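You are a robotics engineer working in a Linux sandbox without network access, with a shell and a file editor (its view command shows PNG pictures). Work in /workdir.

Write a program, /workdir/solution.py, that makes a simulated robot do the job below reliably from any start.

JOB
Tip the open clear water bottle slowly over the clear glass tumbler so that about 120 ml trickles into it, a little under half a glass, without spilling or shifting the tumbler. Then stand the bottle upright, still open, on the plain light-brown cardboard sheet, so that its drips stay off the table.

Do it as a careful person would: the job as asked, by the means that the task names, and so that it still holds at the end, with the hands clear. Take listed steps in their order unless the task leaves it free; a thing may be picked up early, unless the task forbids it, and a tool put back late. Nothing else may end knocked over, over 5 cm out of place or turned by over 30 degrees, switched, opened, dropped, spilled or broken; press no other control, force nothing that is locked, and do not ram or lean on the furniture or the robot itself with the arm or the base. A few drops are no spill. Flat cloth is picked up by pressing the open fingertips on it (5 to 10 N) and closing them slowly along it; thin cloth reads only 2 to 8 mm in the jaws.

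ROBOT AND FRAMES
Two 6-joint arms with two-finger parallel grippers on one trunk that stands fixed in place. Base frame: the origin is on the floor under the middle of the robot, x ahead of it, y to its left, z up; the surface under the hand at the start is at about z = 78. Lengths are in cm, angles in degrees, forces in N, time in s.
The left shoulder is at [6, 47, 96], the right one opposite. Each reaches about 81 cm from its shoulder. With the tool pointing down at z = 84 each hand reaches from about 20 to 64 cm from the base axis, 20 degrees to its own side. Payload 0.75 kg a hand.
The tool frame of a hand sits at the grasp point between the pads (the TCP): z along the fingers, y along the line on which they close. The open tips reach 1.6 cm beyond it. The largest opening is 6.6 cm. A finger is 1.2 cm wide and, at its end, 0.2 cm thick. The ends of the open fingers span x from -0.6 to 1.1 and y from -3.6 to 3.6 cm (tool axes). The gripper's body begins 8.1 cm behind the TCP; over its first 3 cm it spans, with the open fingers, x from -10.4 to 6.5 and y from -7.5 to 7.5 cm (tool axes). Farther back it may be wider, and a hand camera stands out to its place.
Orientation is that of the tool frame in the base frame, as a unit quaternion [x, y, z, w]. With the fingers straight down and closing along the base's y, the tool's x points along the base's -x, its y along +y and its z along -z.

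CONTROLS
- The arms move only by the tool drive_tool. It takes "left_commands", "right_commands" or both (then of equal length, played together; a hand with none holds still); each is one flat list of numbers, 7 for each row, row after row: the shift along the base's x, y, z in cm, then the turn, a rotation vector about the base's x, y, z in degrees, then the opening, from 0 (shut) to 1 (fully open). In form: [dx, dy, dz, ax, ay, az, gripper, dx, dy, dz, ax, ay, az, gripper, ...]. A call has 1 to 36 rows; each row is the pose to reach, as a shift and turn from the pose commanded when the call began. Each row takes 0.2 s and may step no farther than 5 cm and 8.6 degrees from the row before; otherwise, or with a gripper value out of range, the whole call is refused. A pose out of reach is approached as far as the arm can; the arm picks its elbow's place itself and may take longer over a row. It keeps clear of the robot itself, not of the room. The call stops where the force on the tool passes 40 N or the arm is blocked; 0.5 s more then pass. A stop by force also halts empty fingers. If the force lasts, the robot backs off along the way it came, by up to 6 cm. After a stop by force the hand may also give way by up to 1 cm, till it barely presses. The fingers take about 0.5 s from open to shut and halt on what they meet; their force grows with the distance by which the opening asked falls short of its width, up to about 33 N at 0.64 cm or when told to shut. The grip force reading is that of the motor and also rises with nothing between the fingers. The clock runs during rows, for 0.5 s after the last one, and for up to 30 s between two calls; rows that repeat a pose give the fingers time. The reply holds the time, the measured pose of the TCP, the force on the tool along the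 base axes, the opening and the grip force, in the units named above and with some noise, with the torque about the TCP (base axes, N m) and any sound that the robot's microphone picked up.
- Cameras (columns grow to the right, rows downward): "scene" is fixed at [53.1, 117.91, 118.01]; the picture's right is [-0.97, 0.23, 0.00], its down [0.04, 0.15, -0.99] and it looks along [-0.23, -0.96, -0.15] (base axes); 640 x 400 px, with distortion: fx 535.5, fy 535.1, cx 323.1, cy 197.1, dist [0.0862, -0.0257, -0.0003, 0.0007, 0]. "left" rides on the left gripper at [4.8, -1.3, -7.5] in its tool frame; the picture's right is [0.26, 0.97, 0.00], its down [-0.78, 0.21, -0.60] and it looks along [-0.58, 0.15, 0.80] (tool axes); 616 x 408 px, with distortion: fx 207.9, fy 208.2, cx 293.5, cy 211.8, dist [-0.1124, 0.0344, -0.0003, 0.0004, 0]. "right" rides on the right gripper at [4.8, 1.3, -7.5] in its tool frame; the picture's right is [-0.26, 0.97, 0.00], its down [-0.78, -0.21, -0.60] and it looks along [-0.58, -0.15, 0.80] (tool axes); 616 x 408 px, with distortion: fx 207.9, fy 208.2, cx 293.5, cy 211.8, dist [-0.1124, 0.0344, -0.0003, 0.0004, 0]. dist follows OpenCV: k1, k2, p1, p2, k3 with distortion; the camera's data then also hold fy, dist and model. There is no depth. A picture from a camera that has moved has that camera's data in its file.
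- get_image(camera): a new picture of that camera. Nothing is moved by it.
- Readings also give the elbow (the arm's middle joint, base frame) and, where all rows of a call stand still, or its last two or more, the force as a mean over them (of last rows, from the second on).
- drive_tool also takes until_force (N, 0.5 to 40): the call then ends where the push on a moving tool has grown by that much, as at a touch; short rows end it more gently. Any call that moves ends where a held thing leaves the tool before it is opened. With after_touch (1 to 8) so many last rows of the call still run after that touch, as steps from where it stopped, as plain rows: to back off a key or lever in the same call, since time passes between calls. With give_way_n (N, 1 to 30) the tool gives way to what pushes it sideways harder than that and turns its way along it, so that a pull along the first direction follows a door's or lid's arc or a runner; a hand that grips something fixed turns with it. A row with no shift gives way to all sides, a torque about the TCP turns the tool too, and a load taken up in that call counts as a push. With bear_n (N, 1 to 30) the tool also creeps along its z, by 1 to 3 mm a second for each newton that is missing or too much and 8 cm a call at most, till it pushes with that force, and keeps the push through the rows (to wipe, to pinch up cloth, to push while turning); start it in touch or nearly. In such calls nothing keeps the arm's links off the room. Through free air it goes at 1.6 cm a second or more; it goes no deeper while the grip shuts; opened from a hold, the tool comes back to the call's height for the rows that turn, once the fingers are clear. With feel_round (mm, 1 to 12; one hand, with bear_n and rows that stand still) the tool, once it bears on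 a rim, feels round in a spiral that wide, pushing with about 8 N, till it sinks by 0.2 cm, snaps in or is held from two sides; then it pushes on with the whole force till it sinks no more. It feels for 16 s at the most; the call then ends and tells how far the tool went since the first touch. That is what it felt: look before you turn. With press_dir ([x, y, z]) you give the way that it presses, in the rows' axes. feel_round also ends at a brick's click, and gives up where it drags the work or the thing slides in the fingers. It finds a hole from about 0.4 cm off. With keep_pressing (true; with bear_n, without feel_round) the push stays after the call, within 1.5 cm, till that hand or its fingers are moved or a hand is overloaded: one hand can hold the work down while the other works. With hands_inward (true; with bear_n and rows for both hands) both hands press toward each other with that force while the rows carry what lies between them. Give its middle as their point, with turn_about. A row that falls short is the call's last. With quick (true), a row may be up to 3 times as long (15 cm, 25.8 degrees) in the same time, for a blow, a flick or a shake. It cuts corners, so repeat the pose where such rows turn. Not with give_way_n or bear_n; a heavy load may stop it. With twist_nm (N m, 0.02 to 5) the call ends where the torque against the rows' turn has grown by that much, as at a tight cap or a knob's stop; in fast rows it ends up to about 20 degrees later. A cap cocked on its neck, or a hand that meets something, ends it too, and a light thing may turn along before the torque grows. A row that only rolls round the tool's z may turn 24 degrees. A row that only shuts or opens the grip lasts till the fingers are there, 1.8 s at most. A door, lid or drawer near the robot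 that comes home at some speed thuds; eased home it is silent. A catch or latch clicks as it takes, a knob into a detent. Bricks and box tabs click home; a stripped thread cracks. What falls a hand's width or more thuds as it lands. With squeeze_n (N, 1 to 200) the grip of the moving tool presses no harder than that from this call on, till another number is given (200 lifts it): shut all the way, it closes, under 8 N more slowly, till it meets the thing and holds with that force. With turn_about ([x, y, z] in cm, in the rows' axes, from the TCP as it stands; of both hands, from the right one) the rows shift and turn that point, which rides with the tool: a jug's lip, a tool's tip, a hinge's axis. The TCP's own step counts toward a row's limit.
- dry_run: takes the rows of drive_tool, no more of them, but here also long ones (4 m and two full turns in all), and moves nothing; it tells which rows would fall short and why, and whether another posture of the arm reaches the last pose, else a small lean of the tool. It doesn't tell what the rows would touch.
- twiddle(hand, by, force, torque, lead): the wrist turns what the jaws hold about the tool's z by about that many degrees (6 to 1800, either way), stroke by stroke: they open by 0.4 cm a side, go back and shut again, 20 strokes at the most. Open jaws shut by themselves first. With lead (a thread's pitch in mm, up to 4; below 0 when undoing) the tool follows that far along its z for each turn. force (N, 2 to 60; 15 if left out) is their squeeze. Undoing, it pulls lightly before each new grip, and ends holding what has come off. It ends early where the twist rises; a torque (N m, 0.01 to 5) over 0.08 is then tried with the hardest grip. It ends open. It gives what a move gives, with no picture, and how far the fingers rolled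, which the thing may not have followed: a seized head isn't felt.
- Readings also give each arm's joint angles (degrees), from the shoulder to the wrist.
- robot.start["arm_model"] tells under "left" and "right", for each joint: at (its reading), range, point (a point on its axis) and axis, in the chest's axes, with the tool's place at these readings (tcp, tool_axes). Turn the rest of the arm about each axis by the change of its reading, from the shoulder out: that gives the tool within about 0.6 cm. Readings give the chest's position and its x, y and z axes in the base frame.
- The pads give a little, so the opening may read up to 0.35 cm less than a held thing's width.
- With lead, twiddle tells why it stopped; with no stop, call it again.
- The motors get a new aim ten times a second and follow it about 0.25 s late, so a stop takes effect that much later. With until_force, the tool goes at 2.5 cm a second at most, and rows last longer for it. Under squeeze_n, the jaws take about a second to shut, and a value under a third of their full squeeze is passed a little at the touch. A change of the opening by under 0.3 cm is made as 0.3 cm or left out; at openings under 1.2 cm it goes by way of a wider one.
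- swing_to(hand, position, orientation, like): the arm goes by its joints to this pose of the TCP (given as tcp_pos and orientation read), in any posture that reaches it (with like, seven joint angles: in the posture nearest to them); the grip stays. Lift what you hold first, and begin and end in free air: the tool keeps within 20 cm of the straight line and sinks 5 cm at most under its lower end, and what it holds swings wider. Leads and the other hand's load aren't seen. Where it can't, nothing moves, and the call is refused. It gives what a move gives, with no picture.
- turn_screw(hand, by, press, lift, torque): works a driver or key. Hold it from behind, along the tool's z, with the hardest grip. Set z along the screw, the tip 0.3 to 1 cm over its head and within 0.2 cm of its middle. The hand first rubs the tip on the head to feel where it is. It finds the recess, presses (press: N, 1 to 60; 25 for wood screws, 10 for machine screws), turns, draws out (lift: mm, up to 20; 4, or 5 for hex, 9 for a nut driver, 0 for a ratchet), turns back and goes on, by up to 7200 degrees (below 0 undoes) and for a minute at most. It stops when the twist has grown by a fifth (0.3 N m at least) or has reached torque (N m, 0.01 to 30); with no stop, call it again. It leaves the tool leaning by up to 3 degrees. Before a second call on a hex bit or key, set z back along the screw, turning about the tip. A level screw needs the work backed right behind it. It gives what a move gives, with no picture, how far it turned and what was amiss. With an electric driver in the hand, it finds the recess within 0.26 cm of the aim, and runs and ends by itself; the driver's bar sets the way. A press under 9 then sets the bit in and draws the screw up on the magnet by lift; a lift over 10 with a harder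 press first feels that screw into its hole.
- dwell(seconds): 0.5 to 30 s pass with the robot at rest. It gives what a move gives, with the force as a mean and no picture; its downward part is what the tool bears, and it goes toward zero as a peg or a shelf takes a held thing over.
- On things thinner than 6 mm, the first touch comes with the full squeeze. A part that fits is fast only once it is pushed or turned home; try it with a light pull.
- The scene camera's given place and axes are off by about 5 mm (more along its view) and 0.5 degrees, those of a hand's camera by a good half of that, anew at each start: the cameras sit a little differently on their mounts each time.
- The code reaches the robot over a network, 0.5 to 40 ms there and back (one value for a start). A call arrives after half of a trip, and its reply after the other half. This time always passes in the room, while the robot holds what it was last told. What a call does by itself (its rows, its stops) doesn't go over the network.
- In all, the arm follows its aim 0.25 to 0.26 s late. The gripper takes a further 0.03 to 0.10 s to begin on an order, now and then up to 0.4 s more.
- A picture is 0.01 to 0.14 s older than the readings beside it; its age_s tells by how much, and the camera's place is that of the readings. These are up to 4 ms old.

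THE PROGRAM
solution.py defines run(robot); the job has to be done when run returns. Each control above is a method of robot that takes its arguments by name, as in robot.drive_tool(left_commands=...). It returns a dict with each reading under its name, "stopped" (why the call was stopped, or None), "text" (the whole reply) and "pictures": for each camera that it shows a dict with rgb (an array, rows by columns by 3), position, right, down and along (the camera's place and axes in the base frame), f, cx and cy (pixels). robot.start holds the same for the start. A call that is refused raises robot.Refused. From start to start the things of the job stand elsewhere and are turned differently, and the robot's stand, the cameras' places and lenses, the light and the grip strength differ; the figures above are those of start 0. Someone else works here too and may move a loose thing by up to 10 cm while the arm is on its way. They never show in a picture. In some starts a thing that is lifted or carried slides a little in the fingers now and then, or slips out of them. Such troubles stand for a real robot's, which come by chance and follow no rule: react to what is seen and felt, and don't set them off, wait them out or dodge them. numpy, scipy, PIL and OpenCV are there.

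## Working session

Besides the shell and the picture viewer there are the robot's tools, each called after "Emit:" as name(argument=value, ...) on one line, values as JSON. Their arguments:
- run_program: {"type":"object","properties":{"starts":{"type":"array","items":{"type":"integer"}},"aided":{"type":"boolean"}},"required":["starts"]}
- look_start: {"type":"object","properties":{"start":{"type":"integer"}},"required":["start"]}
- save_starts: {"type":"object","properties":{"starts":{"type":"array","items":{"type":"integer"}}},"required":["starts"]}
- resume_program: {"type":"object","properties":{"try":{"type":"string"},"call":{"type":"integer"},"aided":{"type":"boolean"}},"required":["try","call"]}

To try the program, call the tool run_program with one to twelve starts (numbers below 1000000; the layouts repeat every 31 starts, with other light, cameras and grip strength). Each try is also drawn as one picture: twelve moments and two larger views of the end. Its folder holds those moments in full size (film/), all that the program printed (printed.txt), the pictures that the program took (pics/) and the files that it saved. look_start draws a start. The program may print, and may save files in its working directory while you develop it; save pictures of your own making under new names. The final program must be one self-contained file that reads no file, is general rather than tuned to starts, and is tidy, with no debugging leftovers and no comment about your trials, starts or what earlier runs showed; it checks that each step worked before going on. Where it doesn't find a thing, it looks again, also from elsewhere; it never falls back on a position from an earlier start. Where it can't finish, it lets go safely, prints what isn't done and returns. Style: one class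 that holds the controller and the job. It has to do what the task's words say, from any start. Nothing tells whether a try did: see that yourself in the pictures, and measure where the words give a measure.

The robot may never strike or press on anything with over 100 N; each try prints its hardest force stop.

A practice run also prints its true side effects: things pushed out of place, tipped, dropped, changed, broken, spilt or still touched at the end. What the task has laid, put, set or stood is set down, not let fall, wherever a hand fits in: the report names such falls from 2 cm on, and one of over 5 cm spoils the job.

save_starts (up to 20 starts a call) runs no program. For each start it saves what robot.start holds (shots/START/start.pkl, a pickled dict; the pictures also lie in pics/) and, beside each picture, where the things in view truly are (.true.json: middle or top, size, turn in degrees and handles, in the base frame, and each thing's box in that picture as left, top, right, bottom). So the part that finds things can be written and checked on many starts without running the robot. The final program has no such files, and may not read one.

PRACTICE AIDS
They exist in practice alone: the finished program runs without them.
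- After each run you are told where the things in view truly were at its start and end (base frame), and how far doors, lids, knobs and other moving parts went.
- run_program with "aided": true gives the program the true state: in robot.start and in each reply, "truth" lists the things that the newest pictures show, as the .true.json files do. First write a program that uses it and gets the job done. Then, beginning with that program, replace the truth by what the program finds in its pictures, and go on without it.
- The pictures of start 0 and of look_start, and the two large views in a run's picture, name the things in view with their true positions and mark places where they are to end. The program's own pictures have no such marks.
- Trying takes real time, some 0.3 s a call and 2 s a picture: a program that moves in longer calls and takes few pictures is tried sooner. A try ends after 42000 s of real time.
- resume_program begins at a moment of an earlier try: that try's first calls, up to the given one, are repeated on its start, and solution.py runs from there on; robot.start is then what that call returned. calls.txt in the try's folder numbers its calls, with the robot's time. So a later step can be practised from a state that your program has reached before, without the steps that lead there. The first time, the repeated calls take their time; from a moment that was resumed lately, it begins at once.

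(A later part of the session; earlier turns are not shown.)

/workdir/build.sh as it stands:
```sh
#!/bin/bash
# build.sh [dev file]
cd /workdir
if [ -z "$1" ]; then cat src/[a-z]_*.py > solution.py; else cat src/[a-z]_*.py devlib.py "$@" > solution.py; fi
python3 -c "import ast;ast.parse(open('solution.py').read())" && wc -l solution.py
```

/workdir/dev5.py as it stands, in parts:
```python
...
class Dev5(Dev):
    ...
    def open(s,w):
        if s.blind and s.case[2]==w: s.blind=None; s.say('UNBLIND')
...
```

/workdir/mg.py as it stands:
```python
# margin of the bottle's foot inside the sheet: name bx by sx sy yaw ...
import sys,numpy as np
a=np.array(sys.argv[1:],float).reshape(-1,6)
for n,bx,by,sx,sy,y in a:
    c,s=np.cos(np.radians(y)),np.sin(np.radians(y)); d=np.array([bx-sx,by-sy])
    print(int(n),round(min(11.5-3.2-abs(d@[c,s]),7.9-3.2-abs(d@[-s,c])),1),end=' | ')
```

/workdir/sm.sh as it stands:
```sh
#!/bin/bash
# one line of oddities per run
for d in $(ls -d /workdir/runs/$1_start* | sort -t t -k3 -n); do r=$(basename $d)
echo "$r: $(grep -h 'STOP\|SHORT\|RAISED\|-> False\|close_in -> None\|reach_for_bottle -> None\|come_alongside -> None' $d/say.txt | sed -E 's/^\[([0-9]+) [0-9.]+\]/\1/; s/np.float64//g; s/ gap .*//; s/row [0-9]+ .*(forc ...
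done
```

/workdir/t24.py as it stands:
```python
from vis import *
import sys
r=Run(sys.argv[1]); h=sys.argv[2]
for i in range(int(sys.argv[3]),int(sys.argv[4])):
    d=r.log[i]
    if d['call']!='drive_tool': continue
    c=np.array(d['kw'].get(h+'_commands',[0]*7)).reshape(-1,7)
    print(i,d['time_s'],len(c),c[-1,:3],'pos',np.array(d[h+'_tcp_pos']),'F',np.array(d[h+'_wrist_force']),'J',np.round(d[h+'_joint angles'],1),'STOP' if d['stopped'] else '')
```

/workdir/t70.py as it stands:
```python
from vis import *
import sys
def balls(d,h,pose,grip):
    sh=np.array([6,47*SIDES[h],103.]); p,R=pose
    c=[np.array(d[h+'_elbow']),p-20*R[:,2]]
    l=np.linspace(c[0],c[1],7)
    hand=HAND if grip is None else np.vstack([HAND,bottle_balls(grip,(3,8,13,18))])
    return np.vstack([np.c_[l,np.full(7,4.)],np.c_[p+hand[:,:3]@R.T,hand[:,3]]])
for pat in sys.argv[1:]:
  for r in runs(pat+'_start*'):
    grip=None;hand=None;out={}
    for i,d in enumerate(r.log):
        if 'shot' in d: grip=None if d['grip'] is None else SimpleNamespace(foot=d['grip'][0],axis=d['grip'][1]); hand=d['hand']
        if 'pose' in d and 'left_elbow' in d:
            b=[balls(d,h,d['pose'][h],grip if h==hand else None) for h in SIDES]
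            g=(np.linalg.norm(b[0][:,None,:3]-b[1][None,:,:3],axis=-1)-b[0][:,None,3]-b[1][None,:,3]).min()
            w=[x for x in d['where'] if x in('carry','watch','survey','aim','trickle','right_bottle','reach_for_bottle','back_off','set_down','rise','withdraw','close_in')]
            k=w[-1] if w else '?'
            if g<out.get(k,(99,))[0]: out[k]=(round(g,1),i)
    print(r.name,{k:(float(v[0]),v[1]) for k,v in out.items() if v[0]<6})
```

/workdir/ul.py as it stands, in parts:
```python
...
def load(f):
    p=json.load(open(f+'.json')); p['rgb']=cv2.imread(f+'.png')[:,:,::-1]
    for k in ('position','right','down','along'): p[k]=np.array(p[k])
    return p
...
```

View /workdir/view/a.png

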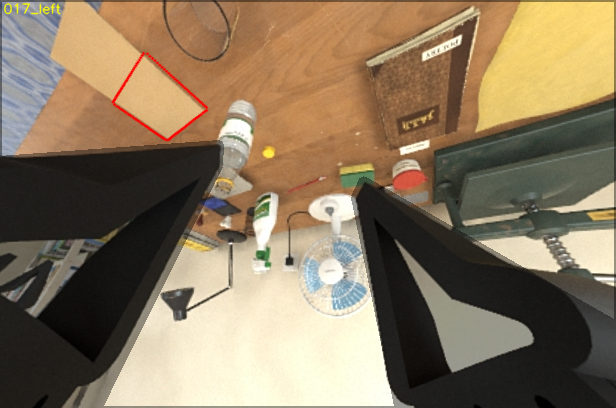

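```bash
cd /workdir; ./build.sh; cp solution.py final_v7.py; rm -rf src_v7; cp -r src src_v7; diff final_v6.py final_v7.py | grep -c '^[<>]'; awk 'length>120' solution.py | wc -l
```

```text
1623 solution.py
13
0
```

Emit:
run_program(starts=[290,296,269,270,271,272,273,274,275,276,277,278])

```text
start 290: the program ran to its end; ended at 276 s after 312 calls; force stops 0; side effects: none; picture: runs/041_start290/film.png
truly, at the start (base frame, cm): water bottle middle [25.2, 4.7, 88.6], turned 20.0 degrees; tumbler middle [25.8, 19.9, 82.6], turned -82.0 degrees; packing board middle [30.9, -15.7, 78.1], turned -98.0 degrees; kitchen scale tare button middle [49.4, -27.5, 79.9], slid to -0.0 (shut 0.0, open 0.2); lid middle [58.0, 0.0, 78.6], turned -90.0 degrees; middle table drawer middle [39.8, -7.5, 65.7], slid to 0.0 (shut 0.0, open 33.0); kitchen scale middle [58.0, -22.0, 78.9], turned -90.0 degrees
truly, at the end (base frame, cm): water bottle middle [31.0, -12.9, 88.9], turned 31.0 degrees; tumbler middle [25.8, 19.9, 82.6], turned -82.0 degrees; packing board middle [30.9, -15.7, 78.1], turned -98.0 degrees; kitchen scale tare button middle [49.4, -27.5, 79.9], slid to -0.0 (shut 0.0, open 0.2); kitchen scale middle [58.0, -22.0, 78.9], turned -90.0 degrees; index card middle [50.5, -40.0, 78.0], turned -85.0 degrees
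truly, parts that move: kitchen scale tare button slides from 0 (shut) to 2 (open) mm: -0 at the start, -0 to -0 on the way, -0 at the end; middle table drawer slides from 0 (shut) to 330 (open) mm: 0 at the start, 0 to 0 on the way, 0 at the end; spray bottle trigger turns from 0 (shut) to 20 (open) degrees: -0 at the start, -0 to -0 on the way, -0 at the end; poetry book cover turns from 0 (shut) to 180 (open) degrees: -0 at the start, -0 to -0 on the way, -0 at the end; left table drawer slides from 0 (shut) to 330 (open) mm: 0 at the start, 0 to 0 on the way, 0 at the end
Starting anew: the bottle has slid in the fingers.
Poured about 120 ml; the bottle stands on the sheet.

start 296: the program ran to its end; ended at 198 s after 260 calls; force stops 0; side effects: none; picture: runs/041_start296/film.png
truly, at the start (base frame, cm): water bottle middle [27.8, 1.7, 88.6], turned 157.0 degrees; tumbler middle [48.5, 15.0, 82.6], turned 18.0 degrees; packing board middle [32.4, -23.7, 78.1], turned -178.0 degrees; kitchen scale tare button middle [49.4, -27.5, 79.9], slid to -0.0 (shut 0.0, open 0.2); lid middle [58.0, 0.0, 78.6], turned -90.0 degrees; kitchen scale middle [58.0, -22.0, 78.9], turned -90.0 degrees; middle table drawer middle [39.8, -7.5, 65.7], slid to 0.0 (shut 0.0, open 33.0)
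truly, at the end (base frame, cm): water bottle middle [30.1, -22.3, 88.9], turned 176.0 degrees; tumbler middle [48.5, 15.0, 82.6], turned 18.0 degrees; packing board middle [32.4, -23.7, 78.1], turned -178.0 degrees; kitchen scale tare button middle [49.4, -27.5, 79.9], slid to -0.0 (shut 0.0, open 0.2); index card middle [50.5, -40.0, 78.0], turned -85.0 degrees
truly, parts that move: kitchen scale tare button slides from 0 (shut) to 2 (open) mm: -0 at the start, -0 to -0 on the way, -0 at the end; middle table drawer slides from 0 (shut) to 330 (open) mm: 0 at the start, 0 to 0 on the way, 0 at the end; poetry book cover turns from 0 (shut) to 180 (open) degrees: -0 at the start, -0 to -0 on the way, -0 at the end; left table drawer slides from 0 (shut) to 330 (open) mm: 0 at the start, 0 to 0 on the way, 0 at the end; spray bottle trigger turns from 0 (shut) to 20 (open) degrees: -0 at the start, -0 to -0 on the way, -0 at the end; desk fan vanes turns from 0 (shut) to 180 (open) degrees: -0 at the start, -0 to -0 on the way, -0 at the end; desk fan speed dial turns from 0 (shut) to 120 (open) degrees: 0 at the start, 0 to 0 on the way, 0 at the end
Poured about 124 ml; the bottle stands on the sheet.

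start 269: the program ran to its end; ended at 296 s after 374 calls; force stops 0; side effects: none; picture: runs/041_start269/film.png
truly, at the start (base frame, cm): water bottle middle [35.4, 8.4, 88.6], turned 67.0 degrees; tumbler middle [49.8, 12.2, 82.6], turned -23.0 degrees; packing board middle [41.9, -24.2, 78.1], turned -51.0 degrees; kitchen scale tare button middle [59.4, -27.5, 79.9], slid to -0.0 (shut 0.0, open 0.2)
truly, at the end (base frame, cm): water bottle middle [41.4, -24.1, 88.9], turned 15.0 degrees; tumbler middle [49.8, 12.2, 82.6], turned -23.0 degrees; packing board middle [41.9, -24.2, 78.1], turned -51.0 degrees; kitchen scale tare button middle [59.4, -27.5, 79.9], slid to -0.0 (shut 0.0, open 0.2)
truly, parts that move: kitchen scale tare button slides from 0 (shut) to 2 (open) mm: -0 at the start, -0 to -0 on the way, -0 at the end; poetry book cover turns from 0 (shut) to 180 (open) degrees: -0 at the start, -0 to -0 on the way, -0 at the end; left table drawer slides from 0 (shut) to 330 (open) mm: 0 at the start, 0 to 0 on the way, 0 at the end; middle table drawer slides from 0 (shut) to 330 (open) mm: 0 at the start, 0 to 0 on the way, 0 at the end; desk fan speed dial turns from 0 (shut) to 120 (open) degrees: 0 at the start, 0 to 0 on the way, 0 at the end; right table drawer slides from 0 (shut) to 330 (open) mm: 0 at the start, 0 to 0 on the way, 0 at the end
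Starting anew: the arm does not reach far enough with the bottle.
Poured about 120 ml; the bottle stands on the sheet.

start 270: the program ran to its end; ended at 175 s after 243 calls; force stops 0; side effects: none; picture: runs/041_start270/film.png
truly, at the start (base frame, cm): water bottle middle [49.9, 4.0, 88.6], turned 108.0 degrees; tumbler middle [33.0, 7.7, 82.6], turned -149.0 degrees; packing board middle [34.0, -21.0, 78.1], turned 170.0 degrees; kitchen scale tare button middle [54.4, -27.5, 79.9], slid to -0.0 (shut 0.0, open 0.2); dust cloth middle [65.7, 62.3, 78.1], its own corners [[50.0, 76.9, 78.1], [50.9, 48.7, 78.3], [79.6, 48.6, 78.1], [78.8, 76.9, 78.1]], 100% lying open
truly, at the end (base frame, cm): water bottle middle [32.0, -19.3, 88.9], turned 114.0 degrees; tumbler middle [33.0, 7.7, 82.6], turned -149.0 degrees; packing board middle [34.0, -21.0, 78.1], turned 170.0 degrees; kitchen scale tare button middle [54.4, -27.5, 79.9], slid to -0.0 (shut 0.0, open 0.2)
truly, parts that move: kitchen scale tare button slides from 0 (shut) to 2 (open) mm: -0 at the start, -0 to -0 on the way, -0 at the end; poetry book cover turns from 0 (shut) to 180 (open) degrees: -0 at the start, -0 to -0 on the way, -0 at the end; middle table drawer slides from 0 (shut) to 330 (open) mm: 0 at the start, 0 to 0 on the way, 0 at the end; left table drawer slides from 0 (shut) to 330 (open) mm: 0 at the start, 0 to 0 on the way, 0 at the end; spray bottle trigger turns from 0 (shut) to 20 (open) degrees: -0 at the start, -0 to -0 on the way, -0 at the end; desk fan speed dial turns from 0 (shut) to 120 (open) degrees: 0 at the start, 0 to 0 on the way, 0 at the end
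Poured about 124 ml; the bottle stands on the sheet.

start 271: the program ran to its end; ended at 215 s after 280 calls; force stops 0; side effects: none; picture: runs/041_start271/film.png
truly, at the start (base frame, cm): water bottle middle [61.0, -4.0, 88.6], turned 164.0 degrees; tumbler middle [41.2, 22.0, 82.6], turned 23.0 degrees; packing board middle [41.5, -13.0, 78.1], turned -105.0 degrees
truly, at the end (base frame, cm): water bottle middle [41.4, -12.6, 88.9], turned 129.0 degrees; tumbler middle [41.2, 22.0, 82.6], turned 23.0 degrees; packing board middle [41.5, -13.0, 78.1], turned -105.0 degrees; kitchen scale tare button middle [59.4, -27.5, 79.9], slid to -0.0 (shut 0.0, open 0.2)
truly, parts that move: kitchen scale tare button slides from 0 (shut) to 2 (open) mm: -0 at the start, -0 to -0 on the way, -0 at the end; middle table drawer slides from 0 (shut) to 330 (open) mm: 0 at the start, 0 to 0 on the way, 0 at the end; poetry book cover turns from 0 (shut) to 180 (open) degrees: -0 at the start, -0 to -0 on the way, -0 at the end; spray bottle trigger turns from 0 (shut) to 20 (open) degrees: -0 at the start, -0 to -0 on the way, -0 at the end; desk fan speed dial turns from 0 (shut) to 120 (open) degrees: 0 at the start, 0 to 0 on the way, 0 at the end; left table drawer slides from 0 (shut) to 330 (open) mm: 0 at the start, 0 to 0 on the way, 0 at the end
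Poured about 122 ml; the bottle stands on the sheet.

start 272: the program ran to its end; ended at 159 s after 215 calls; force stops 0; side effects: none; picture: runs/041_start272/film.png
truly, at the start (base frame, cm): water bottle middle [33.4, 12.6, 88.6], turned 37.0 degrees; tumbler middle [50.1, 9.9, 82.6], turned -29.0 degrees; packing board middle [36.6, -14.2, 78.1], turned -142.0 degrees; kitchen scale tare button middle [54.4, -22.5, 79.9], slid to -0.0 (shut 0.0, open 0.2)
truly, at the end (base frame, cm): water bottle middle [36.7, -14.1, 88.9], turned -10.0 degrees; tumbler middle [50.1, 9.9, 82.6], turned -29.0 degrees; packing board middle [36.6, -14.2, 78.1], turned -142.0 degrees; kitchen scale tare button middle [54.4, -22.5, 79.9], slid to -0.0 (shut 0.0, open 0.2)
truly, parts that move: kitchen scale tare button slides from 0 (shut) to 2 (open) mm: -0 at the start, -0 to -0 on the way, -0 at the end; middle table drawer slides from 0 (shut) to 330 (open) mm: 0 at the start, 0 to 0 on the way, 0 at the end; poetry book cover turns from 0 (shut) to 180 (open) degrees: -0 at the start, -0 to -0 on the way, -0 at the end; left table drawer slides from 0 (shut) to 330 (open) mm: 0 at the start, 0 to 0 on the way, 0 at the end; spray bottle trigger turns from 0 (shut) to 20 (open) degrees: -0 at the start, -0 to -0 on the way, -0 at the end; ink pad lid turns from 0 (shut) to 180 (open) degrees: 180 at the start, 180 to 180 on the way, 180 at the end; desk fan speed dial turns from 0 (shut) to 120 (open) degrees: 0 at the start, 0 to 0 on the way, 0 at the end
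Poured about 116 ml; the bottle stands on the sheet.

start 273: the program ran to its end; ended at 180 s after 234 calls; force stops 0; side effects: none; picture: runs/041_start273/film.png
truly, at the start (base frame, cm): water bottle middle [49.1, 0.4, 88.6], turned -50.0 degrees; tumbler middle [27.8, 14.5, 82.6], turned -54.0 degrees; packing board middle [34.0, -11.0, 78.1], turned -92.0 degrees; kitchen scale tare button middle [49.4, -27.5, 79.9], slid to -0.0 (shut 0.0, open 0.2); lid middle [58.0, 0.0, 78.6], turned -90.0 degrees; poetry book cover middle [58.0, 36.6, 81.1], turned to -0.0 degrees (shut 0.0, open 180.0); book middle [58.0, 36.2, 79.5], turned -90.0 degrees
truly, at the end (base frame, cm): water bottle middle [33.3, -11.0, 88.9], turned -36.0 degrees; tumbler middle [27.8, 14.5, 82.6], turned -54.0 degrees; packing board middle [34.0, -11.0, 78.1], turned -92.0 degrees; index card middle [50.5, -40.0, 78.0], turned -85.0 degrees
truly, parts that move: kitchen scale tare button slides from 0 (shut) to 2 (open) mm: -0 at the start, -0 to -0 on the way, -0 at the end; poetry book cover turns from 0 (shut) to 180 (open) degrees: -0 at the start, -0 to -0 on the way, -0 at the end; spray bottle trigger turns from 0 (shut) to 20 (open) degrees: -0 at the start, -0 to -0 on the way, -0 at the end; middle table drawer slides from 0 (shut) to 330 (open) mm: 0 at the start, 0 to 0 on the way, 0 at the end; left table drawer slides from 0 (shut) to 330 (open) mm: 0 at the start, 0 to 0 on the way, 0 at the end; desk fan speed dial turns from 0 (shut) to 120 (open) degrees: 0 at the start, 0 to 0 on the way, 0 at the end
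Poured about 118 ml; the bottle stands on the sheet.

start 274: the program ran to its end; ended at 201 s after 268 calls; force stops 2, the hardest at 40 N; side effects: none; picture: runs/041_start274/film.png
truly, at the start (base frame, cm): water bottle middle [34.9, 10.3, 88.6], turned 61.0 degrees; tumbler middle [41.1, 25.7, 82.6], turned 75.0 degrees; packing board middle [42.5, -22.2, 78.1], turned -81.0 degrees
truly, at the end (base frame, cm): water bottle middle [40.9, -16.9, 88.9], turned 39.0 degrees; tumbler middle [41.1, 25.7, 82.6], turned 75.0 degrees; packing board middle [42.5, -22.2, 78.1], turned -81.0 degrees; kitchen scale tare button middle [59.4, -22.5, 79.9], slid to -0.0 (shut 0.0, open 0.2)
truly, parts that move: middle table drawer slides from 0 (shut) to 330 (open) mm: 0 at the start, 0 to 0 on the way, 0 at the end; kitchen scale tare button slides from 0 (shut) to 2 (open) mm: -0 at the start, -0 to -0 on the way, -0 at the end; poetry book cover turns from 0 (shut) to 180 (open) degrees: -0 at the start, -0 to -0 on the way, -0 at the end; spray bottle trigger turns from 0 (shut) to 20 (open) degrees: -0 at the start, -0 to -0 on the way, -0 at the end; left table drawer slides from 0 (shut) to 330 (open) mm: 0 at the start, 0 to 0 on the way, 0 at the end; right table drawer slides from 0 (shut) to 330 (open) mm: 0 at the start, 0 to 0 on the way, 0 at the end
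Poured about 118 ml; the bottle stands on the sheet.

start 275: the program ran to its end; ended at 178 s after 232 calls; force stops 0; side effects: none; picture: runs/041_start275/film.png
truly, at the start (base frame, cm): water bottle middle [46.0, -12.1, 88.6], turned -11.0 degrees; tumbler middle [52.7, 5.1, 82.6], turned 73.0 degrees; packing board middle [33.4, -33.0, 78.1], turned -81.0 degrees; poetry book cover middle [63.0, 31.7, 81.1], turned to -0.0 degrees (shut 0.0, open 180.0); book middle [63.0, 31.2, 79.5], turned -90.0 degrees; kitchen scale tare button middle [54.4, -32.5, 79.9], slid to -0.0 (shut 0.0, open 0.2)
truly, at the end (base frame, cm): water bottle middle [33.8, -30.3, 88.9], turned 21.0 degrees; tumbler middle [52.7, 5.1, 82.6], turned 74.0 degrees; packing board middle [33.4, -33.0, 78.1], turned -81.0 degrees; kitchen scale tare button middle [54.4, -32.5, 79.9], slid to -0.0 (shut 0.0, open 0.2); index card middle [55.5, -45.0, 78.0], turned -85.0 degrees
truly, parts that move: poetry book cover turns from 0 (shut) to 180 (open) degrees: -0 at the start, -0 to -0 on the way, -0 at the end; kitchen scale tare button slides from 0 (shut) to 2 (open) mm: -0 at the start, -0 to -0 on the way, -0 at the end; middle table drawer slides from 0 (shut) to 330 (open) mm: 0 at the start, 0 to 0 on the way, 0 at the end; spray bottle trigger turns from 0 (shut) to 20 (open) degrees: -0 at the start, -0 to -0 on the way, -0 at the end; desk fan speed dial turns from 0 (shut) to 120 (open) degrees: 0 at the start, 0 to 0 on the way, 0 at the end; desk fan vanes turns from 0 (shut) to 180 (open) degrees: -0 at the start, -0 to -0 on the way, -0 at the end; ink pad lid turns from 0 (shut) to 180 (open) degrees: 180 at the start, 180 to 180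 on the way, 180 at the end; right table drawer slides from 0 (shut) to 330 (open) mm: 0 at the start, 0 to 0 on the way, 0 at the end
Poured about 116 ml; the bottle stands on the sheet.

start 276: the program ran to its end; ended at 160 s after 216 calls; force stops 0; side effects: none; picture: runs/041_start276/film.png
truly, at the start (base frame, cm): water bottle middle [55.3, -5.6, 88.6], turned -23.0 degrees; tumbler middle [52.2, 6.9, 82.6], turned -76.0 degrees; packing board middle [40.5, -20.0, 78.1], turned 78.0 degrees; kitchen scale tare button middle [54.4, -27.5, 79.9], slid to -0.0 (shut 0.0, open 0.2)
truly, at the end (base frame, cm): water bottle middle [39.8, -19.9, 88.9], turned -53.0 degrees; tumbler middle [52.2, 6.9, 82.6], turned -76.0 degrees; packing board middle [40.5, -20.0, 78.1], turned 78.0 degrees; kitchen scale tare button middle [54.4, -27.5, 79.9], slid to -0.0 (shut 0.0, open 0.2)
truly, parts that move: kitchen scale tare button slides from 0 (shut) to 2 (open) mm: -0 at the start, -0 to -0 on the way, -0 at the end; spray bottle trigger turns from 0 (shut) to 20 (open) degrees: -0 at the start, -0 to -0 on the way, -0 at the end; middle table drawer slides from 0 (shut) to 330 (open) mm: 0 at the start, 0 to 0 on the way, 0 at the end; ink pad lid turns from 0 (shut) to 180 (open) degrees: 180 at the start, 180 to 180 on the way, 180 at the end; desk fan speed dial turns from 0 (shut) to 120 (open) degrees: 0 at the start, 0 to 0 on the way, 0 at the end; poetry book cover turns from 0 (shut) to 180 (open) degrees: -0 at the start, -0 to -0 on the way, -0 at the end; left table drawer slides from 0 (shut) to 330 (open) mm: 0 at the start, 0 to 0 on the way, 0 at the end
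Poured about 118 ml; the bottle stands on the sheet.

start 277: the program ran to its end; ended at 194 s after 267 calls; force stops 0; side effects: none; picture: runs/041_start277/film.png
truly, at the start (base frame, cm): water bottle middle [32.6, 10.5, 88.6], turned -67.0 degrees; tumbler middle [43.1, 24.0, 82.6], turned -114.0 degrees; packing board middle [39.0, -20.1, 78.1], turned 91.0 degrees; kitchen scale tare button middle [54.4, -27.5, 79.9], slid to -0.0 (shut 0.0, open 0.2)
truly, at the end (base frame, cm): water bottle middle [39.3, -18.2, 88.9], turned -106.0 degrees; tumbler middle [43.1, 24.0, 82.6], turned -114.0 degrees; packing board middle [39.0, -20.1, 78.1], turned 91.0 degrees; kitchen scale tare button middle [54.4, -27.5, 79.9], slid to -0.0 (shut 0.0, open 0.2); kitchen scale middle [63.0, -22.0, 78.9], turned -90.0 degrees; lid middle [63.0, 0.0, 78.6], turned -90.0 degrees
truly, parts that move: kitchen scale tare button slides from 0 (shut) to 2 (open) mm: -0 at the start, -0 to -0 on the way, -0 at the end; middle table drawer slides from 0 (shut) to 330 (open) mm: 0 at the start, 0 to 0 on the way, 0 at the end; left table drawer slides from 0 (shut) to 330 (open) mm: 0 at the start, 0 to 0 on the way, 0 at the end; poetry book cover turns from 0 (shut) to 180 (open) degrees: -0 at the start, -0 to -0 on the way, -0 at the end; spray bottle trigger turns from 0 (shut) to 20 (open) degrees: -0 at the start, -0 to -0 on the way, -0 at the end
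Poured about 122 ml; the bottle stands on the sheet.

start 278: the program ran to its end; ended at 201 s after 276 calls; force stops 0; side effects: none; picture: runs/041_start278/film.png
truly, at the start (base frame, cm): water bottle middle [28.7, -2.0, 88.6], turned 4.0 degrees; tumbler middle [46.7, 17.3, 82.6], turned 154.0 degrees; packing board middle [35.3, -28.6, 78.1], turned 96.0 degrees; kitchen scale tare button middle [54.4, -27.5, 79.9], slid to -0.0 (shut 0.0, open 0.2)
truly, at the end (base frame, cm): water bottle middle [34.1, -22.4, 88.9], turned 26.0 degrees; tumbler middle [46.7, 17.3, 82.6], turned 154.0 degrees; packing board middle [35.3, -28.6, 78.1], turned 96.0 degrees; kitchen scale tare button middle [54.4, -27.5, 79.9], slid to -0.0 (shut 0.0, open 0.2)
truly, parts that move: kitchen scale tare button slides from 0 (shut) to 2 (open) mm: -0 at the start, -0 to -0 on the way, -0 at the end; middle table drawer slides from 0 (shut) to 330 (open) mm: 0 at the start, 0 to 0 on the way, 0 at the end; poetry book cover turns from 0 (shut) to 180 (open) degrees: -0 at the start, -0 to -0 on the way, -0 at the end; left table drawer slides from 0 (shut) to 330 (open) mm: 0 at the start, 0 to 0 on the way, 0 at the end; spray bottle trigger turns from 0 (shut) to 20 (open) degrees: -0 at the start, -0 to -0 on the way, -0 at the end; desk fan speed dial turns from 0 (shut) to 120 (open) degrees: 0 at the start, 0 to 0 on the way, 0 at the end
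Poured about 116 ml; the bottle stands on the sheet.
```

```bash
cd /workdir
python3 mg.py 290 31 -12.9 30.9 -15.7 -98 296 30.1 -22.3 32.4 -23.7 -178 269 41.4 -24.1 41.9 -24.2 -51 270 32 -19.3 34 -21 170 271 41.4 -12.6 41.5 -13 -105 272 36.7 -14.1 36.6 -14.2 -142 273 33.3 -11 34 -11 -92 274 40.9 -16.9 42.5 -22.2 -81 275 33.8 -30.3 33.4 -33 -81 276 39.8 -19.9 40.5 -20 78 277 39.3 -18.2 39 -20.1 91 278 34.1 -22.4 35.3 -28.6 96; echo; python3 t73.py 041; head -3 runs/041_start274/calls.txt; awk '{print $NF}' runs/041_start274/calls.txt | sort | uniq -c; grep -i stop runs/041_start274/calls.txt
```

```text
290 4.4 | 296 3.2 | 269 4.4 | 270 3.4 | 271 4.5 | 272 4.7 | 273 4.0 | 274 2.8 | 275 3.9 | 276 4.0 | 277 4.4 | 278 2.0 | 
1 1.2 s drive_tool
2 2.8 s drive_tool
3 2.8 s get_image
    152 drive_tool
      1 dwell
    114 get_image
      1 swing_to
```

View /workdir/view/a.png

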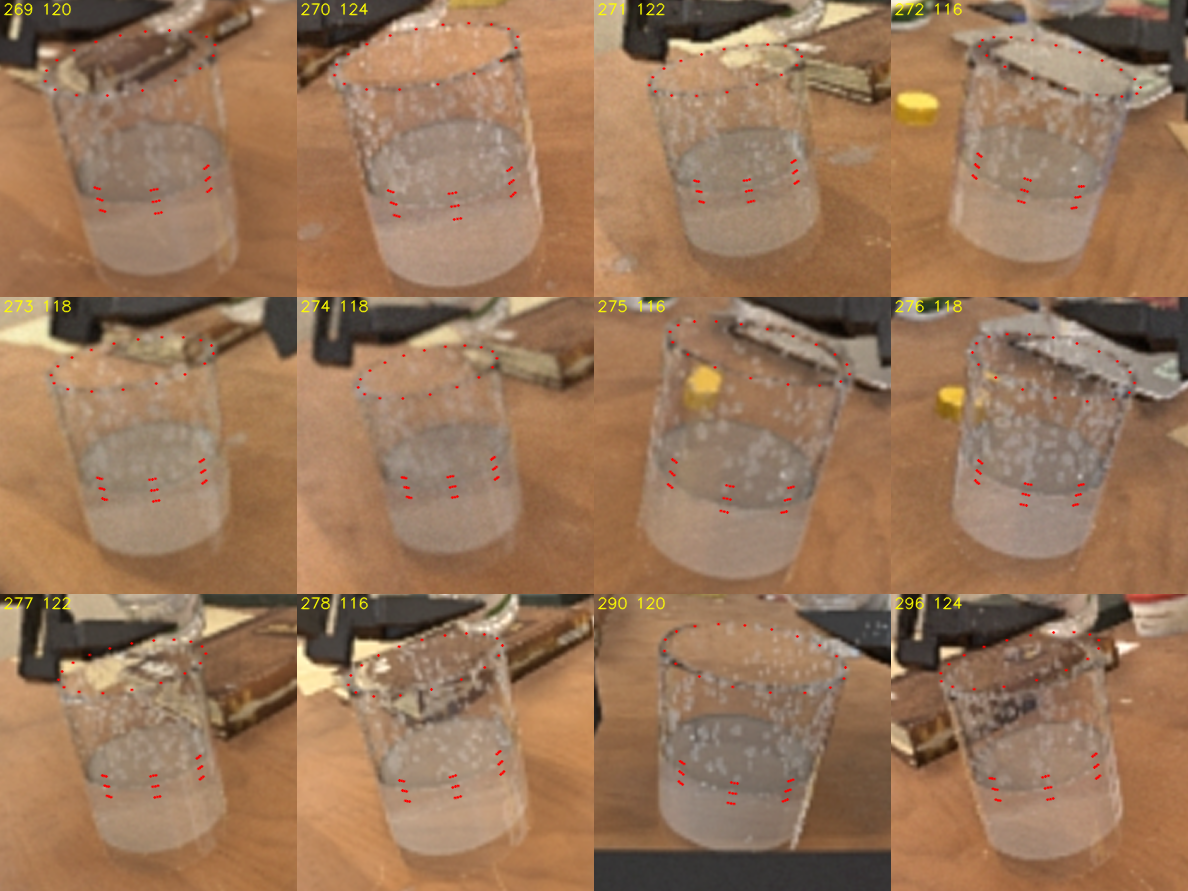

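View /workdir/runs/041_start274/film.png

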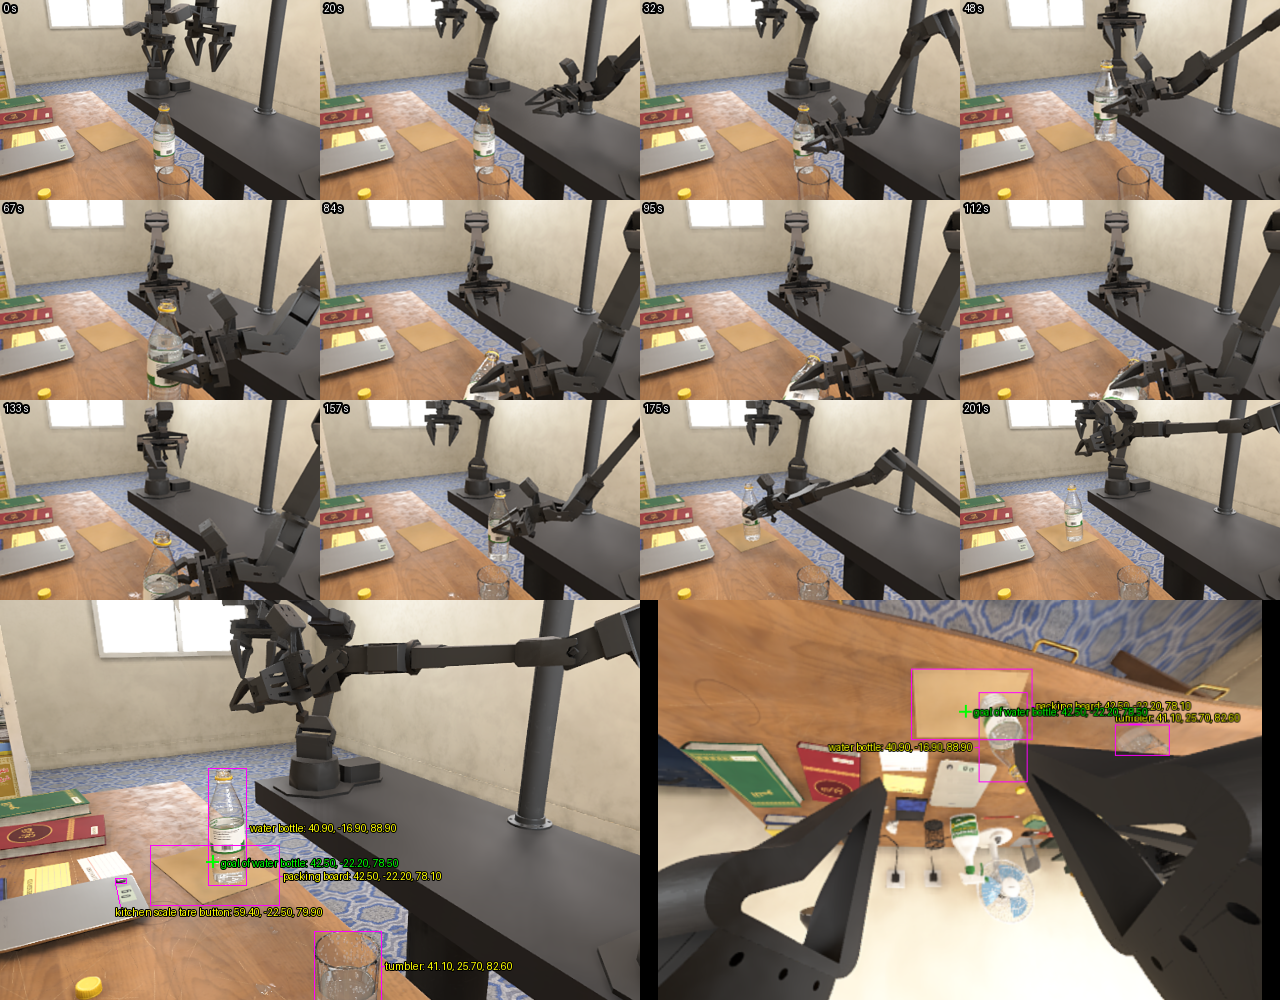

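```bash
cd /workdir; python3 - <<'E'
import glob,json,os,numpy as np
d='/workdir/runs/041_start274'
L=[l.split() for l in open(d+'/calls.txt')]; G=[(l[0],l[1]) for l in L if l[-1]=='get_image']
fs=sorted((f for f in glob.glob(d+'/pics/*.json') if not os.path.basename(f).startswith('000')),key=lambda f:int(os.path.basename(f).split('_')[0]))
for (c,t),f in list(zip(G[::-1],fs[::-1]))[::-1][-22:]: print(c,t,f.split('_')[-1][0],np.round(json.load(open(f))['position'],1),end=' | ')
E
./build.sh dev1.py
```

```text
205 147.2 l [23.2 39.3 89.4] | 206 147.3 r [ 25.2 -33.4 118.7] | 209 149.8 l [21.6 34.  89.5] | 210 150.0 r [ 25.2 -33.4 118.7] | 213 152.5 l [20.4 28.4 89.3] | 214 152.7 r [ 25.2 -33.4 118.7] | 217 155.4 l [23.  21.9 89.4] | 218 155.5 r [ 25.2 -33.4 118.8] | 221 158.3 l [25.8 15.7 90.6] | 222 158.5 r [ 25.2 -33.4 118.7] | 225 161.2 l [28.4  8.9 90.5] | 226 161.4 r [ 25.1 -33.4 118.8] | 229 164.2 l [31.1  2.2 90.6] | 230 164.4 r [ 25.1 -33.4 118.8] | 233 167.1 l [33.9 -4.2 90.3] | 234 167.2 r [ 25.1 -33.4 118.8] | 237 169.8 l [ 36.8 -10.6  90.3] | 238 169.9 r [ 25.1 -33.4 118.8] | 239 170.1 r [ 25.1 -33.4 118.8] | 241 171.5 l [ 36.9 -10.6  88.4] | 265 196.9 r [ 25.6 -30.6 118.4] | 266 197.2 r [ 25.6 -30.6 118.5] | 1709 solution.py
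```

Emit:
run_program(starts=[274,275,269], aided=true)

```text
start 274: the program ran to its end; ended at 197 s after 267 calls; force stops 0; side effects: none; picture: runs/042_start274/film.png
truly, at the start (base frame, cm): water bottle middle [34.9, 10.3, 88.6], turned 61.0 degrees; tumbler middle [41.1, 25.7, 82.6], turned 75.0 degrees; packing board middle [42.5, -22.2, 78.1], turned -81.0 degrees
truly, at the end (base frame, cm): water bottle middle [41.5, -17.0, 88.9], turned 39.0 degrees; tumbler middle [41.1, 25.7, 82.6], turned 75.0 degrees; packing board middle [42.5, -22.2, 78.1], turned -81.0 degrees; kitchen scale tare button middle [59.4, -22.5, 79.9], slid to -0.0 (shut 0.0, open 0.2)
truly, parts that move: middle table drawer slides from 0 (shut) to 330 (open) mm: 0 at the start, 0 to 0 on the way, 0 at the end; kitchen scale tare button slides from 0 (shut) to 2 (open) mm: -0 at the start, -0 to -0 on the way, -0 at the end; poetry book cover turns from 0 (shut) to 180 (open) degrees: -0 at the start, -0 to -0 on the way, -0 at the end; spray bottle trigger turns from 0 (shut) to 20 (open) degrees: -0 at the start, -0 to -0 on the way, -0 at the end; left table drawer slides from 0 (shut) to 330 (open) mm: 0 at the start, 0 to 0 on the way, 0 at the end; right table drawer slides from 0 (shut) to 330 (open) mm: 0 at the start, 0 to 0 on the way, 0 at the end
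trickle True 120 ml; Poured about 120 ml; the bottle stands on the sheet.
left t 196.7 calls 268 stops 0

start 275: the program ran to its end; ended at 175 s after 237 calls; force stops 0; side effects: none; picture: runs/042_start275/film.png
truly, at the start (base frame, cm): water bottle middle [46.0, -12.1, 88.6], turned -11.0 degrees; tumbler middle [52.7, 5.1, 82.6], turned 73.0 degrees; packing board middle [33.4, -33.0, 78.1], turned -81.0 degrees; poetry book cover middle [63.0, 31.7, 81.1], turned to -0.0 degrees (shut 0.0, open 180.0); book middle [63.0, 31.2, 79.5], turned -90.0 degrees; kitchen scale tare button middle [54.4, -32.5, 79.9], slid to -0.0 (shut 0.0, open 0.2)
truly, at the end (base frame, cm): water bottle middle [33.8, -30.3, 88.9], turned -20.0 degrees; tumbler middle [52.7, 5.1, 82.6], turned 73.0 degrees; packing board middle [33.4, -33.0, 78.1], turned -81.0 degrees; kitchen scale tare button middle [54.4, -32.5, 79.9], slid to -0.0 (shut 0.0, open 0.2); index card middle [55.5, -45.0, 78.0], turned -85.0 degrees
truly, parts that move: poetry book cover turns from 0 (shut) to 180 (open) degrees: -0 at the start, -0 to -0 on the way, -0 at the end; kitchen scale tare button slides from 0 (shut) to 2 (open) mm: -0 at the start, -0 to -0 on the way, -0 at the end; spray bottle trigger turns from 0 (shut) to 20 (open) degrees: -0 at the start, -0 to -0 on the way, -0 at the end; middle table drawer slides from 0 (shut) to 330 (open) mm: 0 at the start, 0 to 0 on the way, 0 at the end; desk fan speed dial turns from 0 (shut) to 120 (open) degrees: 0 at the start, 0 to 0 on the way, 0 at the end; desk fan vanes turns from 0 (shut) to 180 (open) degrees: -0 at the start, -0 to -0 on the way, -0 at the end; right table drawer slides from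 0 (shut) to 330 (open) mm: 0 at the start, 0 to 0 on the way, 0 at the end; history book cover turns from 0 (shut) to 180 (open) degrees: -0 at the start, -0 to -0 on the way, -0 at the end
trickle True 118 ml; Poured about 118 ml; the bottle stands on the sheet.
right t 175.4 calls 238 stops 0

start 269: the program ran to its end; ended at 188 s after 254 calls; force stops 0; side effects: none; picture: runs/042_start269/film.png
truly, at the start (base frame, cm): water bottle middle [35.4, 8.4, 88.6], turned 67.0 degrees; tumbler middle [49.8, 12.2, 82.6], turned -23.0 degrees; packing board middle [41.9, -24.2, 78.1], turned -51.0 degrees; kitchen scale tare button middle [59.4, -27.5, 79.9], slid to -0.0 (shut 0.0, open 0.2)
truly, at the end (base frame, cm): water bottle middle [38.5, -21.3, 88.9], turned 25.0 degrees; tumbler middle [49.8, 12.2, 82.6], turned -23.0 degrees; packing board middle [41.9, -24.2, 78.1], turned -51.0 degrees; kitchen scale tare button middle [59.4, -27.5, 79.9], slid to -0.0 (shut 0.0, open 0.2)
truly, parts that move: kitchen scale tare button slides from 0 (shut) to 2 (open) mm: -0 at the start, -0 to -0 on the way, -0 at the end; middle table drawer slides from 0 (shut) to 330 (open) mm: 0 at the start, 0 to 0 on the way, 0 at the end; poetry book cover turns from 0 (shut) to 180 (open) degrees: -0 at the start, -0 to -0 on the way, -0 at the end; left table drawer slides from 0 (shut) to 330 (open) mm: 0 at the start, 0 to 0 on the way, 0 at the end; desk fan speed dial turns from 0 (shut) to 120 (open) degrees: 0 at the start, 0 to 0 on the way, 0 at the end
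trickle True 116 ml; Poured about 116 ml; the bottle stands on the sheet.
left t 187.7 calls 255 stops 0
```

```bash
cd /workdir; cp final_v7.py solution.py; ./sm.sh 042; grep -h -B2 -A2 STOP runs/042_*/say.txt | cut -c1-230; python3 t70.py 042
```

```text
042_start269: 
042_start274: 38 glimpse tumbler False left;
042_start275: 
042_start269 {}
042_start274 {}
042_start275 {}
```

```bash
cd /workdir; for r in 041 042; do awk 'NR>1&&$1>240{printf "%s:%.1f%s ",$1,$2-p,($4=="get_image"?"i":"")}{p=$2}' runs/${r}_start274/calls.txt; echo; done; python3 t24.py 042_start274 left 246 268 | cut -c1-120
```

```text
241:0.0i 242:1.0 243:1.0 244:0.9 245:0.9 246:0.9 247:1.8 248:1.0 249:0.9 250:1.1 251:1.0 252:0.9 253:1.1 254:1.5 255:1.0 256:0.9 257:1.0 258:1.1 259:1.2 260:1.1 261:0.9 262:1.3 263:1.6 264:1.3 265:0.0i 266:0.3i 267:1.4 268:2.3 
241:0.0i 242:0.2i 243:0.2i 244:1.4 245:0.9 246:0.0i 247:1.1 248:0.9 249:1.0 250:1.1 251:0.9 252:0.9 253:1.6 254:0.9 255:0.9 256:1.0 257:0.9 258:1.1 259:1.1 260:1.2 261:1.3 262:1.1 263:1.3 264:0.1i 265:0.2i 266:1.4 267:2.4 
247 175.4 2 [ 0.04  0.15 -0.5 ] pos [ 42.15 -17.71  87.95] F [ 0.8 -4.1  3.1] J [60.7 56.5  0.  59.8 -3.8 -7.7  3.1] 
248 176.3 2 [ 0.18  0.06 -0.5 ] pos [ 42.26 -17.56  87.1 ] F [-6.7 11.3  2.9] J [60.7 57.1  0.  59.8 -0.3 -7.6 -0.3] 
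249 177.3 2 [-0.   -0.11 -0.5 ] pos [ 42.29 -17.54  86.65] F [-9.6 18.3  5.6] J [60.7 57.7  0.  59.7  0.3 -8.2 -1.1] 
250 178.4 2 [-0.05 -0.14 -0.5 ] pos [ 42.29 -17.73  86.63] F [-9.5 20.6  6.6] J [60.7 58.3  0.  59.3 -1.7 -9.6  0.7] 
251 179.3 2 [-0.01  0.04 -0.5 ] pos [ 42.32 -17.85  86.65] F [-9.9 20.1  5.8] J [60.7 58.5  0.  58.8 -0.2 -9.3 -0.2] 
252 180.2 2 [-0.07  0.15 -0.5 ] pos [ 42.31 -17.85  86.66] F [-1.1 -1.4  7.2] J [60.7 58.5  0.  58.8 -1.6 -9.3  0.6] 
253 181.8 4 [0. 0. 0.] pos [ 42.19 -17.79  85.95] F [-4.   5.3  3.9] J [60.6 58.9  0.  58.8 -4.4 -8.7  2.8] 
254 182.7 2 [0. 0. 1.] pos [ 42.14 -17.63  85.57] F [ 1.3 -0.3 -0.4] J [60.6 58.8  0.  59.  -4.9 -7.7  3.5] 
255 183.6 2 [ 0.05 -0.13  1.  ] pos [ 42.17 -17.64  85.59] F [  8.7 -20.1  -5.7] J [60.6 58.9  0.  58.9 -4.2 -7.8  2.6] 
256 184.6 2 [ 0.01 -0.13  1.  ] pos [ 42.26 -17.63  85.7 ] F [  9.6 -20.7  -7.4] J [60.6 58.9  0.  58.9 -2.5 -8.1  0.7] 
257 185.5 2 [-0.11 -0.16  1.  ] pos [ 42.08 -17.81  86.38] F [  7.6 -16.5 -10.1] J [60.7 58.3  0.  59.  -4.8 -8.1  3.4] 
258 186.6 3 [-0.47  0.88  0.3 ] pos [ 41.64 -16.94  86.7 ] F [ 11.8 -25.7 -10.5] J [ 60.7  55.9   0.   63.4  -4.6 -10.1 
259 187.7 3 [-0.53  0.88  0.28] pos [ 41.21 -16.11  87.08] F [ 14.2 -23.1 -10.4] J [ 60.6  53.5   0.   67.4  -3.9 -11.8 
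260 188.9 3 [-0.85  1.36  0.35] pos [ 40.5  -14.78  87.7 ] F [ 10.7 -21.7  -8.6] J [ 60.6  50.1   0.   73.3  -3.1 -14.4 
261 190.2 4 [-1.86  3.24  0.92] pos [ 38.6  -11.58  89.09] F [ 11.9 -17.8  -8.1] J [ 60.7  42.3   0.   85.8  -1.6 -18.9 
262 191.3 3 [-0.99  1.63  0.01] pos [ 37.51 -10.08  89.21] F [ 10.1 -17.4  -8.2] J [ 60.7  39.5   0.   91.5  -3.4 -22.  
263 192.6 1 [0 0 0] pos [ 37.5  -10.06  89.29] F [  8.2 -16.5  -9. ] J [ 60.7  39.4   0.   91.6  -3.5 -22.    1.9] 
266 194.3 1 [0 0 0] pos [ 37.48 -10.05  89.32] F [  7.5 -14.4  -7.3] J [ 60.7  39.3   0.   91.6  -3.5 -22.    1.9] 
267 196.7 9 [ 0.    0.   22.25] pos [ 37.78 -10.93 110.91] F [-0.1 -1.  -9.3] J [ 60.8  24.5   0.   85.1  -4.1 -19.8   3
```

```bash
cd /workdir; cat > solution.py <<'E'
def run(robot):
    s = robot.start
    print({k: s.get(k) for k in ("time_s", "stopped", "left_tcp_pos", "left_wrist_force", "left_finger_gap", "left_joint angles")})
E
```

```text
(no output)
```

Emit:
resume_program(try="041_start274", call=254)

```text
start 274: the program ran to its end; ended at 186 s after 0 calls; force stops 1, the hardest at 40 N; side effects: water is still touched; picture: runs/043_start274/film.png
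truly, at the start (base frame, cm): water bottle middle [34.9, 10.3, 88.6], turned 61.0 degrees; tumbler middle [41.1, 25.7, 82.6], turned 75.0 degrees; packing board middle [42.5, -22.2, 78.1], turned -81.0 degrees
truly, at the end (base frame, cm): water bottle middle [41.5, -17.9, 89.0], turned 12.0 degrees; tumbler middle [41.1, 25.7, 82.6], turned 75.0 degrees; packing board middle [42.5, -22.2, 78.1], turned -81.0 degrees; kitchen scale tare button middle [59.4, -22.5, 79.9], slid to -0.0 (shut 0.0, open 0.2); index card middle [60.5, -35.0, 78.0], turned -85.0 degrees; kitchen scale middle [68.0, -17.0, 78.9], turned -90.0 degrees; middle table drawer middle [49.8, -2.5, 65.7], slid to 0.0 (shut 0.0, open 33.0); index card middle [70.5, -34.5, 78.0], turned -93.0 degrees; lid middle [68.0, 5.0, 78.6], turned -90.0 degrees; ink pad middle [80.5, -31.5, 78.6], turned -90.0 degrees; right table drawer middle [49.8, -54.5, 65.7], slid to 0.0 (shut 0.0, open 33.0)
truly, parts that move: middle table drawer slides from 0 (shut) to 330 (open) mm: 0 at the start, 0 to 0 on the way, 0 at the end; kitchen scale tare button slides from 0 (shut) to 2 (open) mm: -0 at the start, -0 to -0 on the way, -0 at the end; poetry book cover turns from 0 (shut) to 180 (open) degrees: -0 at the start, -0 to -0 on the way, -0 at the end; spray bottle trigger turns from 0 (shut) to 20 (open) degrees: -0 at the start, -0 to -0 on the way, -0 at the end; left table drawer slides from 0 (shut) to 330 (open) mm: 0 at the start, 0 to 0 on the way, 0 at the end; right table drawer slides from 0 (shut) to 330 (open) mm: 0 at the start, 0 to 0 on the way, 0 at the end
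{'time_s': 185.5, 'stopped': None, 'left_tcp_pos': [42.38, -18.72, 88.73], 'left_wrist_force': [7.1, 7.7, 2.9], 'left_finger_gap': 6.59, 'left_joint angles': [60.6, 58.1, 0.0, 56.0, 167.7, 7.3, -168.6]}
```

Emit:
resume_program(try="041_start274", call=255)

```text
start 274: the program ran to its end; ended at 186 s after 0 calls; force stops 0; side effects: water is still touched; picture: runs/044_start274/film.png
truly, at the start (base frame, cm): water bottle middle [34.9, 10.3, 88.6], turned 61.0 degrees; tumbler middle [41.1, 25.7, 82.6], turned 75.0 degrees; packing board middle [42.5, -22.2, 78.1], turned -81.0 degrees
truly, at the end (base frame, cm): water bottle middle [41.5, -17.8, 88.9], turned 13.0 degrees; tumbler middle [41.1, 25.7, 82.6], turned 75.0 degrees; packing board middle [42.5, -22.2, 78.1], turned -81.0 degrees; kitchen scale tare button middle [59.4, -22.5, 79.9], slid to -0.0 (shut 0.0, open 0.2); index card middle [60.5, -35.0, 78.0], turned -85.0 degrees; kitchen scale middle [68.0, -17.0, 78.9], turned -90.0 degrees; middle table drawer middle [49.8, -2.5, 65.7], slid to 0.0 (shut 0.0, open 33.0); index card middle [70.5, -34.5, 78.0], turned -93.0 degrees; lid middle [68.0, 5.0, 78.6], turned -90.0 degrees; ink pad middle [80.5, -31.5, 78.6], turned -90.0 degrees; right table drawer middle [49.8, -54.5, 65.7], slid to 0.0 (shut 0.0, open 33.0)
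truly, parts that move: kitchen scale tare button slides from 0 (shut) to 2 (open) mm: -0 at the start, -0 to -0 on the way, -0 at the end; middle table drawer slides from 0 (shut) to 330 (open) mm: 0 at the start, 0 to 0 on the way, 0 at the end; right table drawer slides from 0 (shut) to 330 (open) mm: 0 at the start, 0 to 0 on the way, 0 at the end
{'time_s': 186.5, 'stopped': None, 'left_tcp_pos': [42.37, -18.54, 88.5], 'left_wrist_force': [1.4, 0.9, -5.1], 'left_finger_gap': 6.59, 'left_joint angles': [60.6, 57.9, 0.0, 56.4, 167.7, 6.8, -168.5]}
```

Emit:
resume_program(try="041_start274", call=256)

```text
start 274: the program ran to its end; ended at 187 s after 0 calls; force stops 0; side effects: water is still touched; picture: runs/045_start274/film.png
truly, at the start (base frame, cm): water bottle middle [34.9, 10.3, 88.6], turned 61.0 degrees; tumbler middle [41.1, 25.7, 82.6], turned 75.0 degrees; packing board middle [42.5, -22.2, 78.1], turned -81.0 degrees
truly, at the end (base frame, cm): water bottle middle [41.5, -17.9, 88.9], turned 11.0 degrees; tumbler middle [41.1, 25.7, 82.6], turned 75.0 degrees; packing board middle [42.5, -22.2, 78.1], turned -81.0 degrees; kitchen scale tare button middle [59.4, -22.5, 79.9], slid to -0.0 (shut 0.0, open 0.2); index card middle [60.5, -35.0, 78.0], turned -85.0 degrees; kitchen scale middle [68.0, -17.0, 78.9], turned -90.0 degrees; middle table drawer middle [49.8, -2.5, 65.7], slid to 0.0 (shut 0.0, open 33.0); index card middle [70.5, -34.5, 78.0], turned -93.0 degrees; lid middle [68.0, 5.0, 78.6], turned -90.0 degrees; ink pad middle [80.5, -31.5, 78.6], turned -90.0 degrees; right table drawer middle [49.8, -54.5, 65.7], slid to 0.0 (shut 0.0, open 33.0)
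truly, parts that move: kitchen scale tare button slides from 0 (shut) to 2 (open) mm: -0 at the start, -0 to -0 on the way, -0 at the end; middle table drawer slides from 0 (shut) to 330 (open) mm: 0 at the start, 0 to 0 on the way, 0 at the end; right table drawer slides from 0 (shut) to 330 (open) mm: 0 at the start, 0 to 0 on the way, 0 at the end
{'time_s': 187.4, 'stopped': None, 'left_tcp_pos': [42.3, -18.63, 88.76], 'left_wrist_force': [-1.6, 7.3, -5.9], 'left_finger_gap': 6.59, 'left_joint angles': [60.6, 57.7, 0.0, 56.1, 162.7, 6.3, -163.4]}
```

```bash
cd /workdir; cp final_v7.py solution.py
```

```text
(no output)
```

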